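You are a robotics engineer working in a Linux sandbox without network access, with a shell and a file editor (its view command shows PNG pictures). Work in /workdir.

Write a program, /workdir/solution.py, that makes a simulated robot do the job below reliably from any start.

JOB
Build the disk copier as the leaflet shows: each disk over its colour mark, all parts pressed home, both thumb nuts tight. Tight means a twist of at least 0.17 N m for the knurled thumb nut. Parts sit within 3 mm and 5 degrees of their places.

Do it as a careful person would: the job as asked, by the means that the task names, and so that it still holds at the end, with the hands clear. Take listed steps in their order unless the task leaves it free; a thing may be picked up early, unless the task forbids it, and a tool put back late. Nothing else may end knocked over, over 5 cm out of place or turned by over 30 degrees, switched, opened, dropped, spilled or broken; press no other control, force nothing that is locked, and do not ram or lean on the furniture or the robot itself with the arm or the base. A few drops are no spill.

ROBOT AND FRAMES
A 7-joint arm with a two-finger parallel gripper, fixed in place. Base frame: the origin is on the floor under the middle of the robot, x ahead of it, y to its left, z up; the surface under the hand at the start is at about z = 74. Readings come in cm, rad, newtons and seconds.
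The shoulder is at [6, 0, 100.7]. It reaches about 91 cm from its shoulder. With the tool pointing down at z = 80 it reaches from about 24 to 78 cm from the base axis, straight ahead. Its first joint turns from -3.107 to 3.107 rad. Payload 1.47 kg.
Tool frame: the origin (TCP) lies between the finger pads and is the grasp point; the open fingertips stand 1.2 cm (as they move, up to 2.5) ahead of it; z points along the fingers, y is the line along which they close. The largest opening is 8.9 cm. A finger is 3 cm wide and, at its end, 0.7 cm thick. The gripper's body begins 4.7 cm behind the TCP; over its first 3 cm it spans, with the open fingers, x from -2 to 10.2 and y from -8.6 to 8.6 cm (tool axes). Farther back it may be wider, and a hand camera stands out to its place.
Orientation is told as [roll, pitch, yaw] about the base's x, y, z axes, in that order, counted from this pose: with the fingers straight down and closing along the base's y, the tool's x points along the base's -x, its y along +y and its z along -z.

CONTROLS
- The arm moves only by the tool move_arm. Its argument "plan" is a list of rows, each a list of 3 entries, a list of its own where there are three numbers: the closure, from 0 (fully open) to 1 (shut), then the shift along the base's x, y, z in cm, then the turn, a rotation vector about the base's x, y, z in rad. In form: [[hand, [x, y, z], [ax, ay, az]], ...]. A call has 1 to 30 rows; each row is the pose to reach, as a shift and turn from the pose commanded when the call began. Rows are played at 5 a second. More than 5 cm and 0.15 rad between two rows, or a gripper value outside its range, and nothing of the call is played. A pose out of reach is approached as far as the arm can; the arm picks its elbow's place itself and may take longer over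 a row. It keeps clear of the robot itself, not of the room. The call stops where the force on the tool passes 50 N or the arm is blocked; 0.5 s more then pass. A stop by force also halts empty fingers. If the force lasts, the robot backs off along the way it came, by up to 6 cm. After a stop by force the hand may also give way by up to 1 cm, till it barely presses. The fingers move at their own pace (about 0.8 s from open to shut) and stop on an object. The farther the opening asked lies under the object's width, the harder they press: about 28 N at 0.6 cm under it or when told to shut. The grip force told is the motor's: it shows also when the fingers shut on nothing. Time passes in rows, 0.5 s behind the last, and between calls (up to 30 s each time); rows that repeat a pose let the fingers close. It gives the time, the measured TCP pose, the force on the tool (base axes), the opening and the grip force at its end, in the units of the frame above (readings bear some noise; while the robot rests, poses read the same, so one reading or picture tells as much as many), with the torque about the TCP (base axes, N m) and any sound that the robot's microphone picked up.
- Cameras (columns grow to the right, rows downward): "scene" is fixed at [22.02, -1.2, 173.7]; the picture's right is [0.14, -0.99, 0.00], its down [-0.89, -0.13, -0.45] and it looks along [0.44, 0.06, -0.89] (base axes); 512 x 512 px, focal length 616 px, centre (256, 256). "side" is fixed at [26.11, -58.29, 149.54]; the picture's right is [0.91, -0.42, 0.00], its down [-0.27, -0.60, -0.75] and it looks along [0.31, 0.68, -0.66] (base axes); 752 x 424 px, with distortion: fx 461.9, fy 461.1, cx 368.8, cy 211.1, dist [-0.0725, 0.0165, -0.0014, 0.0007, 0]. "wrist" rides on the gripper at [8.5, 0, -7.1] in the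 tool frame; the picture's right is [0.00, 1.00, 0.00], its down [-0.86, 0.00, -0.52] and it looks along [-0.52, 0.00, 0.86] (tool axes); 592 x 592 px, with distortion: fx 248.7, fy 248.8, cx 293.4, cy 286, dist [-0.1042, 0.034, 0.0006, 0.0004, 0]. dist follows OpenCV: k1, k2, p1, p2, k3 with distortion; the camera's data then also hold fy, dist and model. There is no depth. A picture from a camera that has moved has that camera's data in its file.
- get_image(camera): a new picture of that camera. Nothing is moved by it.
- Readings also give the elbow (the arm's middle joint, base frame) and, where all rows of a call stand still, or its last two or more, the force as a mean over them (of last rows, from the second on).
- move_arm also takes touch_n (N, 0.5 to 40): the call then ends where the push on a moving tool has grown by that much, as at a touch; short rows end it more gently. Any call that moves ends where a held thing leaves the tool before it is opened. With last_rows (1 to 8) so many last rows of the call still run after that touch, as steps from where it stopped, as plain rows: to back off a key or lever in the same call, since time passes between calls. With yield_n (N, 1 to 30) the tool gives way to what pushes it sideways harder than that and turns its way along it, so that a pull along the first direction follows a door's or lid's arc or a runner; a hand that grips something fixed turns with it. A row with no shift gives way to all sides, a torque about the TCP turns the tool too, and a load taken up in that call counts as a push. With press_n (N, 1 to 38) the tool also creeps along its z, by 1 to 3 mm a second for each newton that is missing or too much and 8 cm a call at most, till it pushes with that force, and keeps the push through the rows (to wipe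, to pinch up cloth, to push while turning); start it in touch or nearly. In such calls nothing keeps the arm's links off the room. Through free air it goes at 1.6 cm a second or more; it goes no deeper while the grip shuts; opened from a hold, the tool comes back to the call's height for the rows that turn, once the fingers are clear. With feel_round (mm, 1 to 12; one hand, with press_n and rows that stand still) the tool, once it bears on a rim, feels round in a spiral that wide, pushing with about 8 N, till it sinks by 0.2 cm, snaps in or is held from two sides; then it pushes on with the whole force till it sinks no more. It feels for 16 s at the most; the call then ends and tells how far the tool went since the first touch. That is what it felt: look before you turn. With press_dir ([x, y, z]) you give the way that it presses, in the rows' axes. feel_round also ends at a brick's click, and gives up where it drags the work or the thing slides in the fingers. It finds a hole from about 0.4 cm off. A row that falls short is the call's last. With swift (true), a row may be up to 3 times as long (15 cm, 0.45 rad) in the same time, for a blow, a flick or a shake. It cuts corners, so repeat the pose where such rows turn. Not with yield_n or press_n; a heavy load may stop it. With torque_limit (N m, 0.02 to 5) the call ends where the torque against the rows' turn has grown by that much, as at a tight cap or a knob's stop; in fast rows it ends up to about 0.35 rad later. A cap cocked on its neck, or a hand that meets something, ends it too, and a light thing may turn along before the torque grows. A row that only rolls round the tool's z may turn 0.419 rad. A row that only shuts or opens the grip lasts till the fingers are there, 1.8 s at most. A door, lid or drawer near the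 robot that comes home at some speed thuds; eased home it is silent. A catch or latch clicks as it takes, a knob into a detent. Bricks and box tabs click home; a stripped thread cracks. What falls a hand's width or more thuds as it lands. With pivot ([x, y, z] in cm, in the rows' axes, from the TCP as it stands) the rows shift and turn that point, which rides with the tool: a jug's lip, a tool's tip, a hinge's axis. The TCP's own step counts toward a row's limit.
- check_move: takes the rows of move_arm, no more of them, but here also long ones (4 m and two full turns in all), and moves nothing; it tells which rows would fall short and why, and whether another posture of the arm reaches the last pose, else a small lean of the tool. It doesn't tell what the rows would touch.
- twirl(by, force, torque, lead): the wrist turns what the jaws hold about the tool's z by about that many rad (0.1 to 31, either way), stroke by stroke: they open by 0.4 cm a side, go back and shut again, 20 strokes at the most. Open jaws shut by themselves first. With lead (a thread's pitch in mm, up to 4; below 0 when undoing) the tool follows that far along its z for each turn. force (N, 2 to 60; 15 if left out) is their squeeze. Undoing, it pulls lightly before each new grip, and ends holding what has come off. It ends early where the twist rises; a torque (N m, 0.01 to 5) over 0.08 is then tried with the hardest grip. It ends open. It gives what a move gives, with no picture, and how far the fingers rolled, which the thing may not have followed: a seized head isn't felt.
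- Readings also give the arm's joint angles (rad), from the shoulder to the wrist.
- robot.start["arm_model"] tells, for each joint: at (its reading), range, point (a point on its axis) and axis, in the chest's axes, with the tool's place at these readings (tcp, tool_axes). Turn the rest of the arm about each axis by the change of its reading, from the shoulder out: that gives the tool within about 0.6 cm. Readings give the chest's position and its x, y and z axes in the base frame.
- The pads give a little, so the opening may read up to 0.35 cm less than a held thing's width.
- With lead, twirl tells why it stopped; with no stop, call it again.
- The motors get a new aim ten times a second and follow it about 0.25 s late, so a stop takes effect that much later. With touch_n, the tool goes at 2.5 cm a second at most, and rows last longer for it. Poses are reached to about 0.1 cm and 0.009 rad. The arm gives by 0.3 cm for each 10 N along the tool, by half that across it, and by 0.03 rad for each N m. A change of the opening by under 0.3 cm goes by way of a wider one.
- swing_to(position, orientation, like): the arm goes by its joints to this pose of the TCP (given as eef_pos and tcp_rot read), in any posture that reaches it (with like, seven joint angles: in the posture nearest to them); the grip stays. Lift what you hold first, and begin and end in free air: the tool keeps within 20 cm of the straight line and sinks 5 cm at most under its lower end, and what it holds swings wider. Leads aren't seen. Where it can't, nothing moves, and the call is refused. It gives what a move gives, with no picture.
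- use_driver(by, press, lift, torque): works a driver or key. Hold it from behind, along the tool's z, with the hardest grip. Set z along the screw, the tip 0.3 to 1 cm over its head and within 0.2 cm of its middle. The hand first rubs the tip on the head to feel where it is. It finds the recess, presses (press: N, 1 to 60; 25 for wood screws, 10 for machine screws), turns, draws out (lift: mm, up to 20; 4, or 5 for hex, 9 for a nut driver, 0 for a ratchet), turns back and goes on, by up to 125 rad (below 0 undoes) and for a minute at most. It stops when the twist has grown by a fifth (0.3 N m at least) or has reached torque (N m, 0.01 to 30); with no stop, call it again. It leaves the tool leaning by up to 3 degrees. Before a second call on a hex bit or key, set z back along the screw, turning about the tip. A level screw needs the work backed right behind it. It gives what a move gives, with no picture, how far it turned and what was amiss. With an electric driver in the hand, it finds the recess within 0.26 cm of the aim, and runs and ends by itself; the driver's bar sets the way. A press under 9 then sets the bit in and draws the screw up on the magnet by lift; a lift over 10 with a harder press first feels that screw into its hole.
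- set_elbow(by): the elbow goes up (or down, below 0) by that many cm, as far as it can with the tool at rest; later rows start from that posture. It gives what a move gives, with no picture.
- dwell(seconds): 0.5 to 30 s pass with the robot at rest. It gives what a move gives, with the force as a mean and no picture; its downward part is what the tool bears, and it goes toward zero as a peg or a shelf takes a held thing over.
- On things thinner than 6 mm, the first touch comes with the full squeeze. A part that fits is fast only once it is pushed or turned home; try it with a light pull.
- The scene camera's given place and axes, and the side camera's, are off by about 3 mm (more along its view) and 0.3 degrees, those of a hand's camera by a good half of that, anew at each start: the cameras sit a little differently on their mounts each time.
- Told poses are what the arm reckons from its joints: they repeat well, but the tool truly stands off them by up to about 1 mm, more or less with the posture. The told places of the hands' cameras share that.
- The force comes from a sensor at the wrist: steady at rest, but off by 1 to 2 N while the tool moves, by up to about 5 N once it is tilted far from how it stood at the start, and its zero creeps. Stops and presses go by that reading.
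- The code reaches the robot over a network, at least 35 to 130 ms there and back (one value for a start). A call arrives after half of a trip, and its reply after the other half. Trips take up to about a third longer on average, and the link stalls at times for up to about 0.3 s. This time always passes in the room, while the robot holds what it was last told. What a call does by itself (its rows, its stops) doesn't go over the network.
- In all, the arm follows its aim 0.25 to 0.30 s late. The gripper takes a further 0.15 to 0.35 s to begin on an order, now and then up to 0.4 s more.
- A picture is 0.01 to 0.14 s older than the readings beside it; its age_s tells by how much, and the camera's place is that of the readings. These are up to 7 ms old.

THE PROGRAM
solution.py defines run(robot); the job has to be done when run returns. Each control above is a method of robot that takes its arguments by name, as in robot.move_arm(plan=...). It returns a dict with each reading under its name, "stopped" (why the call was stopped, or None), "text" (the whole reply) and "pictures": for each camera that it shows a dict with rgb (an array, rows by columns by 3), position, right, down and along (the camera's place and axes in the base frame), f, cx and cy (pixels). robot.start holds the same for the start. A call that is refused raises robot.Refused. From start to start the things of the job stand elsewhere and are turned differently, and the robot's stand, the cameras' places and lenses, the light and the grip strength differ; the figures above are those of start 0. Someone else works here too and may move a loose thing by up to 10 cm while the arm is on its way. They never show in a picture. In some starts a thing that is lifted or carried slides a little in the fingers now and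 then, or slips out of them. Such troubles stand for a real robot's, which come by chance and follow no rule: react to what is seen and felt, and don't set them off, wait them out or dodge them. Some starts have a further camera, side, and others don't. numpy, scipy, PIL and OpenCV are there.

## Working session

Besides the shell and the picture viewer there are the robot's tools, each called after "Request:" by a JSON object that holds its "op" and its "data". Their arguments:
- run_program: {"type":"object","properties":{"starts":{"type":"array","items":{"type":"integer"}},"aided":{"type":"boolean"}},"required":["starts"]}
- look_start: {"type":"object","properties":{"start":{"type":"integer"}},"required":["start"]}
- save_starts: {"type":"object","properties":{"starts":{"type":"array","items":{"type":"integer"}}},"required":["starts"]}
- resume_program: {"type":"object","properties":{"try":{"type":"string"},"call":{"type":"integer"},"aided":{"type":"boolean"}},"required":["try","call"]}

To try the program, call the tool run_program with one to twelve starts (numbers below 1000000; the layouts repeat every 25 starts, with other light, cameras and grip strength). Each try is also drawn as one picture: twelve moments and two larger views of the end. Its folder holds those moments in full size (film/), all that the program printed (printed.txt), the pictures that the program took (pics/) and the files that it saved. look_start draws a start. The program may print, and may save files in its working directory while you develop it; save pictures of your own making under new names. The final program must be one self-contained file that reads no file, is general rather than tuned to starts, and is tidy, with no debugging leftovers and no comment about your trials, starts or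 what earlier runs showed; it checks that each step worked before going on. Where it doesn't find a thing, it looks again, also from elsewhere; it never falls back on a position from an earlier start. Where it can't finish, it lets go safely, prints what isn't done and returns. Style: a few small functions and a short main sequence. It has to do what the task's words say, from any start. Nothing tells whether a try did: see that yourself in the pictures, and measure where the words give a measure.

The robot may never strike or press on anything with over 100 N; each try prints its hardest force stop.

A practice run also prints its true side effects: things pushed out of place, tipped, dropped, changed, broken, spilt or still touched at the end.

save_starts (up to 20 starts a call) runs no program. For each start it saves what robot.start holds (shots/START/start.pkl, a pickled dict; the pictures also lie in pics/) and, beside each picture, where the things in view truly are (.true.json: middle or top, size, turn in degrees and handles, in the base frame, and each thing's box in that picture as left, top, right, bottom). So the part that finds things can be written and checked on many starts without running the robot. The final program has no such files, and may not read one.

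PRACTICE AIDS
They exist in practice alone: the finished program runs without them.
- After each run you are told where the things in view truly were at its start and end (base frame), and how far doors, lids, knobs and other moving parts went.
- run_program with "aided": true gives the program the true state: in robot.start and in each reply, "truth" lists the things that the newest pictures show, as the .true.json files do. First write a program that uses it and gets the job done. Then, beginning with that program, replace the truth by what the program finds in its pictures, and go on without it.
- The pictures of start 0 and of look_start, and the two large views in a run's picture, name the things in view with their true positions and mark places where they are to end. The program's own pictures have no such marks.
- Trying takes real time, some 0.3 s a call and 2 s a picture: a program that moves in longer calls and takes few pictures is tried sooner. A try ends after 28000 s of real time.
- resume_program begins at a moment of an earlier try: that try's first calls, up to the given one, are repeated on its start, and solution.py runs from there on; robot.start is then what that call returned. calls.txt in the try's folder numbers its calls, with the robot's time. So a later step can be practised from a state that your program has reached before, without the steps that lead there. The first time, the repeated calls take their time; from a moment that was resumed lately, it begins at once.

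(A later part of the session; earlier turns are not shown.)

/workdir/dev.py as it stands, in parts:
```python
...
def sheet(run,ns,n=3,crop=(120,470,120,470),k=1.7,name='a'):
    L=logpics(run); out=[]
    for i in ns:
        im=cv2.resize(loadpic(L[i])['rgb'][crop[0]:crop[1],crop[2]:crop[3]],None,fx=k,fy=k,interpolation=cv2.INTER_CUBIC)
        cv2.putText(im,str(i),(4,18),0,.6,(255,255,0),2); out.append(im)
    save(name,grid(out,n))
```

```bash
cd /workdir; cut -c1-420 runs/009*/log.txt | sed -n 12,200p
```

```text
  #12 swing_to {} t 26.1 [61.94, 2.66, 100.86] F [-0.1, 0.4, 0.0] M [-0.06, -0.02, 0.0] o 8.9 0.1
  #13 pic wrist
mount [-0.23, 0.18, -0.44, 0.03, -0.04, 0.04] base [56.82, -5.93, 74.0, 0.0, 0.0, -89.93]
===== power module w 2.2 tool [0.0, -0.34, 3.51, 180.0, 7.5, -90.0] place [9.8, -2.8, 2.7, 0.0, 0.0, -0.0] cost 1.8546571756826082
  #14 move_arm {'n': 27, 'd': [-13.66, -11.73, -7.96]} t 33.6 [48.25, -8.99, 92.78] F [0.1, 0.0, 0.0] M [0.02, 0.0, 0.0] o 8.9 0.3
  #15 swing_to {} t 34.7 [48.25, -8.99, 92.78] F [-0.2, -0.2, -0.1] M [0.03, -0.03, 0.0] o 8.9 0.1
  #16 move_arm {'n': 3, 'd': [0.0, 0.0, 0.0]} t 36.7 [48.25, -8.99, 92.77] F [-0.3, 0.0, -0.2] M [0.01, -0.05, 0.01] o 3.04 0.0
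  #17 pic wrist
confirm power module [-0.01, 0.09, -0.0, 0.0, 0.0, -0.31] 0.94 117
  #18 move_arm {'n': 7, 'd': [0.02, 0.09, -13.43]} t 38.9 [48.26, -8.91, 79.4] F [-0.2, -0.1, 0.0] M [0.03, -0.02, 0.0] o 3.04 0.0
  #19 pic wrist
confirm power module [-0.01, 0.01, -0.0, -0.0, 0.0, -0.05] 0.89 232
  #20 move_arm {'touch_n': 6, 'n': 4, 'd': [-0.01, 0.01, -1.86]} t 40.8 [48.22, -8.9, 77.5] F [-0.2, 0.0, -0.1] M [0.01, -0.04, 0.0] o 3.04 0.1
  #21 move_arm {'n': 3, 'd': [0.0, 0.0, 0.0]} t 42.6 [48.22, -8.91, 77.52] F [-0.2, -0.3, 0.2] M [0.04, -0.03, 0.01] o 2.21 27.9
  #22 move_arm {'n': 6, 'd': [0.0, 0.0, 2.5]} t 44.4 [48.26, -8.94, 80.02] F [-0.3, -0.1, -0.6] M [0.02, -0.04, 0.0] o 2.21 28.0
  #23 move_arm {'n': 17, 'd': [5.4, -6.83, 14.91]} t 48.5 [53.62, -15.72, 94.96] F [0.0, 0.0, -0.5] M [0.0, 0.0, 0.0] o 2.21 27.8
  #24 pic wrist
confirm base [0.04, 0.06, -0.0, -0.0, -0.01, -0.08] 0.8 514
inhand [-0.04, 0.13, -0.15, 0.49, 0.0, -0.0] 0.72 95
  #25 move_arm {'n': 8, 'd': [0.05, -0.03, -13.5]} t 51.1 [53.7, -15.76, 81.46] F [-0.2, 0.0, -0.1] M [0.0, -0.03, 0.0] o 2.21 27.6
  #26 pic wrist
confirm base [0.02, -0.02, -0.0, -0.0, -0.01, -0.16] 0.74 372
inhand [-0.05, 0.1, -0.14, 0.46, 0.0, -0.0] 0.72 95
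  #27 move_arm {'n': 3, 'd': [-0.04, -0.01, -0.4]} t 52.6 [53.61, -15.76, 81.03] F [0.2, 0.0, -0.4] M [-0.01, 0.02, 0.0] o 2.21 28.0
  #28 move_arm {'touch_n': 4, 'n': 9, 'd': [0.0, 0.0, -1.0]} t 54.8 [53.71, -15.79, 80.24] F [1.0, -0.4, -2.3] M [0.03, -0.03, -0.02] o 2.21 28.2 heard: snap stopped in row 8: touch the 
   at [0.02, 0.04, 0.02, 0.06, -0.09, -0.26]
   at [0.02, 0.04, 0.02, 0.06, -0.09, -0.26]
  #29 move_arm {'touch_n': 8, 'n': 3, 'd': [0.0, 0.0, -0.02]} t 56.0 [53.71, -15.79, 80.24] F [0.4, -0.2, -2.9] M [0.02, -0.02, -0.02] o 2.21 27.7
  #30 move_arm {'touch_n': 20, 'n': 11, 'd': [0.0, 0.0, -1.2]} t 58.3 [53.71, -15.79, 80.24] F [-0.5, 0.2, -0.2] M [0.02, -0.03, -0.02] o 2.21 27.4 stopped in row 9: touch the 
   at [0.02, 0.04, 0.02, 0.06, -0.09, -0.14]
pull
  #31 move_arm {'touch_n': 4, 'n': 8, 'd': [0.0, 0.0, 0.5]} t 59.7 [53.71, -15.79, 80.24] F [-0.5, 0.1, -0.7] M [0.03, 0.0, -0.02] o 2.21 27.7 stopped in row 4: touch the 
   at [0.02, 0.04, 0.02, 0.06, -0.09, -0.14]
  #32 move_arm {'touch_n': 10, 'n': 9, 'd': [0.0, 0.0, -1.0]} t 61.3 [53.71, -15.79, 80.24] F [-0.3, 0.2, 0.0] M [0.0, -0.02, -0.02] o 2.21 28.2 stopped in row 5: touch the 
   at [0.02, 0.04, 0.02, 0.06, -0.09, -0.14]
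  #33 move_arm {'n': 3, 'd': [0.0, 0.0, 0.0]} t 62.9 [53.71, -15.79, 80.24] F [-0.1, 0.0, -0.2] M [-0.01, -0.02, 0.0] o 2.69 0.0
  #34 move_arm {'n': 4, 'd': [0.0, 0.0, 2.84]} t 64.3 [53.69, -15.77, 83.07] F [-0.1, 0.0, -0.3] M [-0.01, -0.02, -0.01] o 2.69 0.1
  #35 pic wrist
seated [-0.02, -0.01, -0.02, -0.02, -0.03, 0.02] 0.7439312294684769
===== heat sink w 2.4 tool [0.0, -1.1, 3.57, -180.0, -7.5, 90.0] place [9.8, 2.8, 2.7, 0.0, 0.0, -90.0] cost 3.116861890594214
  #36 move_arm {'n': 30, 'd': [9.93, 10.02, 11.03]} t 73.2 [63.57, -5.81, 94.12] F [0.0, 0.1, -0.3] M [-0.02, 0.01, 0.0] o 2.69 0.0
  #37 move_arm {'n': 1, 'd': [0.0, 0.0, 0.0]} t 74.1 [63.57, -5.8, 94.15] F [-0.1, 0.0, -0.1] M [0.01, -0.01, -0.01] o 2.69 0.1
  #38 swing_to {} t 75.3 [63.6, -5.71, 94.14] F [0.0, 0.3, -0.1] M [-0.03, 0.0, -0.01] o 2.69 0.1
  #39 move_arm {'n': 3, 'd': [0.0, 0.0, 0.0]} t 76.9 [63.6, -5.7, 94.14] F [-0.2, 0.1, -0.2] M [-0.01, -0.03, -0.01] o 3.2 0.1
  #40 pic wrist
confirm heat sink [-0.01, 0.03, 0.0, 0.0, -0.0, -0.33] 0.81 171
  #41 move_arm {'n': 7, 'd': [0.03, 0.01, -14.53]} t 79.2 [63.63, -5.74, 79.54] F [0.0, 0.1, -0.4] M [-0.02, -0.01, 0.01] o 3.2 0.0
  #42 pic wrist
confirm heat sink [0.01, -0.0, -0.0, 0.0, -0.0, -0.13] 0.8 288
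  #43 move_arm {'touch_n': 6, 'n': 5, 'd': [-0.0, -0.01, -2.01]} t 81.2 [63.65, -5.74, 77.59] F [0.2, 0.2, -0.1] M [-0.03, 0.03, 0.0] o 3.2 0.1
  #44 move_arm {'n': 3, 'd': [0.0, 0.0, 0.0]} t 83.0 [63.65, -5.74, 77.59] F [0.0, 0.1, -0.1] M [-0.03, 0.0, 0.0] o 2.4 28.0
  #45 move_arm {'n': 6, 'd': [0.0, 0.0, 2.5]} t 84.8 [63.59, -5.76, 80.07] F [-0.4, 0.1, -0.4] M [-0.02, -0.07, -0.01] o 2.4 27.6
  #46 move_arm {'n': 21, 'd': [-3.99, -8.96, 14.92]} t 89.8 [59.64, -14.72, 94.98] F [0.2, 0.2, -0.3] M [-0.04, 0.04, 0.0] o 2.4 28.2
  #47 swing_to {} t 90.8 [59.67, -14.69, 94.94] F [0.1, 0.4, -0.4] M [-0.05, 0.01, 0.0] o 2.4 28.0
  #48 pic wrist
confirm base [-0.04, -0.05, 0.0, 0.0, -0.0, 0.03] 0.71 303
inhand [0.03, -0.12, -0.13, -0.53, 0.0, 0.0] 0.7 160
  #49 move_arm {'n': 8, 'd': [-0.04, 0.05, -13.5]} t 93.4 [59.58, -14.7, 81.48] F [-0.1, 0.4, -0.1] M [-0.05, -0.02, 0.0] o 2.4 28.2
  #50 pic wrist
confirm base [-0.01, -0.0, -0.0, 0.0, 0.01, -0.01] 0.76 139
inhand [0.0, -0.16, -0.19, -0.53, 0.0, 0.0] 0.77 173
  #51 move_arm {'n': 3, 'd': [-0.01, -0.29, -0.4]} t 94.9 [59.58, -14.94, 81.08] F [-0.1, 0.0, -0.5] M [-0.01, -0.01, 0.0] o 2.4 27.9
  #52 move_arm {'touch_n': 4, 'n': 9, 'd': [0.0, 0.0, -1.0]} t 97.0 [59.61, -14.78, 80.41] F [-0.6, 1.1, 0.3] M [-0.05, -0.05, 0.0] o 2.4 28.1 stopped in row 8: touch the 
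   at [-0.01, 0.13, 0.12, 0.1, -0.06, 0.03]
  #53 move_arm {'press_n': 12, 'press_dir': [0, 0, -1], 'feel_round': 3.0, 'n': 3, 'd': [0.0, 0.0, 0.0]} t 98.6 [59.59, -14.71, 80.3] F [0.8, 0.2, -0.3] M [0.0, 0.01, 0.0] o 2.4 27.7 the tool went since the first touch: [-0.05, 0.04, -0.08] heard: snap stopped in row 3: it sank and bears again, or is held from two sides; the commanded pose is now the measured one
  #54 move_arm {'n': 3, 'd': [0.0, 0.0, 0.22]} t 99.8 [59.59, -14.72, 80.3] F [1.5, 0.0, -5.1] M [0.0, -0.07, 0.0] o 2.4 27.8
   at [0.01, 0.06, 0.01, -0.01, -0.17, 0.01]
  #55 move_arm {'touch_n': 8, 'n': 3, 'd': [0.0, 0.0, -0.01]} t 101.0 [59.59, -14.72, 80.3] F [0.9, 0.3, -5.7] M [0.01, -0.01, 0.0] o 2.4 27.6
  #56 move_arm {'touch_n': 20, 'n': 11, 'd': [0.0, 0.0, -1.2]} t 103.7 [59.6, -14.71, 80.3] F [-1.1, 0.5, -1.0] M [0.0, 0.05, -0.01] o 2.4 27.9 stopped in row 11: touch the
   at [0.0, 0.06, 0.01, 0.1, -0.17, -0.05]
pull
  #57 move_arm {'touch_n': 4, 'n': 8, 'd': [0.0, 0.0, 0.5]} t 105.1 [59.6, -14.71, 80.3] F [-0.3, 0.4, -0.6] M [-0.01, 0.05, -0.01] o 2.4 27.8 stopped in row 4: touch the 
   at [0.0, 0.06, 0.01, 0.1, -0.17, -0.05]
  #58 move_arm {'touch_n': 10, 'n': 9, 'd': [0.0, 0.0, -1.0]} t 106.7 [59.59, -14.71, 80.3] F [-0.2, 0.2, -0.2] M [-0.03, 0.01, 0.0] o 2.4 28.0 stopped in row 5: touch the 
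   at [0.01, 0.06, 0.01, 0.1, -0.17, -0.05]
  #59 move_arm {'n': 3, 'd': [0.0, 0.0, 0.0]} t 108.3 [59.59, -14.71, 80.3] F [-0.2, 0.1, -0.1] M [-0.02, -0.03, 0.0] o 2.88 0.1
  #60 move_arm {'n': 4, 'd': [0.0, 0.0, 2.98]} t 109.7 [59.63, -14.71, 83.28] F [0.1, 0.1, -0.2] M [-0.02, 0.01, -0.02] o 2.88 0.1
  #61 pic wrist
seated [0.01, -0.02, -0.02, 0.02, 0.01, -0.03] 0.8303092278432138
===== outer memory w 0.3 tool [0.0, -1.58, 4.5, 180.0, 15.0, -90.0] place [7.5, 0.0, 2.7, 0.0, 0.0, -0.0] cost 4.965826733060104
  #62 move_arm {'n': 18, 'd': [8.13, -18.69, 10.95]} t 116.2 [67.78, -33.37, 94.2] F [0.0, -0.1, -0.5] M [0.02, -0.02, 0.0] o 2.88 0.0
  #63 swing_to {} t 117.2 [67.68, -33.45, 94.31] F [0.3, -0.2, -0.3] M [0.03, 0.04, -0.01] o 2.88 0.1
  #64 move_arm {'n': 3, 'd': [0.0, 0.0, 0.0]} t 119.0 [67.7, -33.41, 94.29] F [0.0, 0.2, -0.3] M [-0.02, 0.0, -0.01] o 1.09 0.1
  #65 pic wrist
confirm outer memory [-0.09, -0.03, 0.0, -0.0, -0.0, -1.24] 0.57 249
  #66 move_arm {'n': 6, 'd': [-0.03, 0.13, -12.92]} t 121.0 [67.69, -33.27, 81.35] F [0.0, -0.1, -0.3] M [0.02, 0.0, 0.0] o 1.09 0.1
  #67 pic wrist
confirm outer memory [-0.02, -0.01, 0.0, -0.0, -0.0, 0.43] 0.54 475
  #68 move_arm {'touch_n': 6, 'n': 5, 'd': [-0.01, 0.01, -2.01]} t 123.1 [67.7, -33.26, 79.28] F [-0.2, 0.1, -0.3] M [0.0, -0.03, -0.01] o 1.09 0.1
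  #69 move_arm {'n': 3, 'd': [0.0, 0.0, 0.0]} t 124.7 [67.69, -33.29, 79.29] F [0.0, -1.2, -0.2] M [-0.05, 0.01, 0.07] o 0.35 25.7
  #70 move_arm {'n': 6, 'd': [0.0, 0.0, 2.5]} t 126.5 [67.7, -33.26, 81.8] F [0.2, -0.2, -0.8] M [0.01, -0.01, 0.0] o 0.32 25.3
  #71 move_arm {'n': 13, 'd': [-12.45, 19.84, 14.09]} t 129.8 [55.25, -13.43, 95.88] F [-0.1, -0.3, -0.7] M [0.04, -0.03, 0.01] o 0.32 25.1
  #72 pic wrist
confirm base [0.02, 0.08, -0.0, -0.0, -0.0, 0.05] 0.8 534
inhand [-0.08, -0.06, 0.04, 0.2, 0.0, -0.0] 0.52 259
  #73 move_arm {'n': 7, 'd': [0.08, -0.02, -13.4]} t 132.2 [55.24, -13.46, 82.45] F [-0.1, 0.1, -0.5] M [0.0, -0.03, -0.01] o 0.32 25.2
  #74 pic wrist
confirm base [0.03, -0.03, -0.0, -0.0, -0.01, -0.08] 0.71 405
inhand [-0.09, 0.05, 0.02, 0.2, 0.0, -0.0] 0.49 259
  #75 move_arm {'n': 3, 'd': [-0.04, -0.03, -0.4]} t 133.7 [55.35, -13.48, 82.27] F [-0.7, -0.1, 2.2] M [0.03, -0.1, 0.0] o 0.32 24.9
  #76 move_arm {'touch_n': 4, 'n': 9, 'd': [0.0, 0.0, -1.0]} t 135.0 [55.33, -13.5, 82.27] F [0.6, -0.1, 0.9] M [0.02, -0.13, 0.01] o 0.32 25.6 stopped in row 4: touch the 
   at [0.03, 0.08, 1.09, 0.35, -0.14, 0.11]
  #77 move_arm {'press_n': 12, 'press_dir': [0, 0, -1], 'feel_round': 3.0, 'n': 3, 'd': [0.0, 0.0, 0.0]} t 142.7 [55.1, -13.5, 81.49] F [1.4, -0.5, 0.0] M [0.01, 0.04, 0.06] o 0.35 25.1 the tool went since the first touch: [-0.22, 0.02, -0.73] heard: snap stopped in row 3: it sank and bears again, or is held from two sides; the commanded pose is now the measured one
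  #78 move_arm {'n': 3, 'd': [0.0, 0.0, 0.24]} t 143.9 [55.11, -13.5, 81.49] F [2.8, -0.8, -3.7] M [-0.02, 0.0, 0.06] o 0.35 25.2
   at [0.01, -0.03, 0.35, 1.72, 0.02, 0.45]
  #79 move_arm {'touch_n': 8, 'n': 4, 'd': [0.0, 0.0, -0.35]} t 145.3 [55.1, -13.5, 81.49] F [-0.2, 0.2, 2.1] M [-0.01, 0.04, 0.05] o 0.35 25.3
  #80 move_arm {'touch_n': 20, 'n': 11, 'd': [0.0, 0.0, -1.2]} t 147.7 [55.11, -13.5, 81.48] F [0.8, -0.1, -0.4] M [0.0, -0.07, 0.05] o 0.32 24.7 stopped in row 9: touch the 
   at [0.01, -0.01, 0.34, 1.95, 0.02, 0.45]
TROUBLE the outer memory did not go in
pull
  #81 move_arm {'touch_n': 4, 'n': 8, 'd': [0.0, 0.0, 0.5]} t 149.1 [55.11, -13.5, 81.48] F [-0.3, -0.3, -0.8] M [0.03, -0.05, 0.06] o 0.32 25.3 stopped in row 4: touch the 
   at [0.01, -0.02, 0.34, 1.84, 0.02, 0.45]
  #82 move_arm {'touch_n': 10, 'n': 9, 'd': [0.0, 0.0, -1.0]} t 150.7 [55.11, -13.5, 81.48] F [-0.5, 0.0, -0.2] M [0.0, -0.08, 0.06] o 0.32 24.7 stopped in row 5: touch the 
   at [0.01, -0.02, 0.34, 1.84, 0.02, 0.45]
  #83 move_arm {'n': 3, 'd': [0.0, 0.0, 0.0]} t 151.9 [55.11, -13.5, 81.48] F [-0.2, 0.0, -0.5] M [0.01, -0.04, -0.01] o 0.8 0.0
  #84 move_arm {'n': 4, 'd': [0.0, 0.0, 2.71]} t 153.3 [55.07, -13.51, 84.2] F [-0.1, 0.1, -0.5] M [0.0, -0.03, -0.01] o 0.8 0.1
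  #85 pic wrist
seated [-0.09, -0.0, 0.11, -0.01, -0.09, -0.57] 0.6248978527127398
===== inner memory w 0.3 tool [0.0, 0.0, 4.88, 180.0, 0.0, 90.0] place [5.6, 0.0, 2.7, -0.0, 0.0, 0.0] cost 2.11238759534418
  #86 move_arm {'n': 29, 'd': [12.39, -15.06, 9.72]} t 161.0 [67.49, -28.54, 93.89] F [-0.2, 0.3, 0.0] M [-0.04, -0.03, 0.0] o 0.8 0.1
  #87 swing_to {} t 162.2 [67.5, -28.5, 93.92] F [-0.2, 0.3, -0.3] M [-0.03, -0.04, -0.01] o 0.8 0.1
  #88 move_arm {'n': 3, 'd': [0.0, 0.0, 0.0]} t 163.4 [67.49, -28.53, 93.92] F [-0.4, 0.1, -0.3] M [-0.02, -0.06, -0.01] o 1.09 0.0
  #89 pic wrist
confirm inner memory [-0.3, 0.23, -0.0, -0.0, -0.0, 0.16] 0.52 257
  #90 move_arm {'n': 6, 'd': [2.04, -0.55, -12.52]} t 165.4 [69.5, -29.1, 81.45] F [-0.2, 0.0, -0.3] M [0.0, -0.04, -0.01] o 1.09 0.0
  #91 pic wrist
confirm inner memory [0.05, 0.08, -0.0, 0.0, -0.01, -0.69] 0.58 498
  #92 move_arm {'touch_n': 6, 'n': 4, 'd': [0.08, -0.05, -1.72]} t 167.3 [69.62, -29.13, 79.64] F [0.0, 0.4, -0.1] M [-0.05, -0.01, -0.01] o 1.09 0.0
  #93 move_arm {'n': 3, 'd': [0.0, 0.0, 0.0]} t 168.9 [69.62, -29.16, 79.65] F [-0.4, -0.8, -0.1] M [-0.07, -0.07, 0.06] o 0.35 25.2
  #94 move_arm {'n': 6, 'd': [0.0, 0.0, 2.5]} t 170.9 [69.6, -29.17, 82.16] F [-0.5, 0.2, -0.2] M [-0.02, -0.07, -0.01] o 0.0 22.6 stopped in row 6: the held thing left the tool; the commanded pose is now the measured one
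Traceback (most recent call last):
  File "solution.py", line 10, in run
    try: main(R,say)
         ~~~~^^^^^^^
  File "solution.py", line 34, in main
    j.pick(n,p)
    ~~~~~~^^^^^
  File "/workdir/copier.py", line 851, in pick
    must(arm.rise(2.5, 0.8))
    ~~~~^^^^^^^^^^^^^^^^^^^^
  File "/workdir/copier.py", line 778, in must
    raise Trouble(f"the arm was stopped: {stopped}")
copier.Trouble: the arm was stopped: stopped in row 6: the held thing left the tool; the commanded pose is now the measured one
```

```bash
cd /workdir && python - <<'E'
from dev import *
sheet('009',[65,67,72,74,85,91],3,(150,450,150,450),2.0)
E
```

```text
(no output)
```

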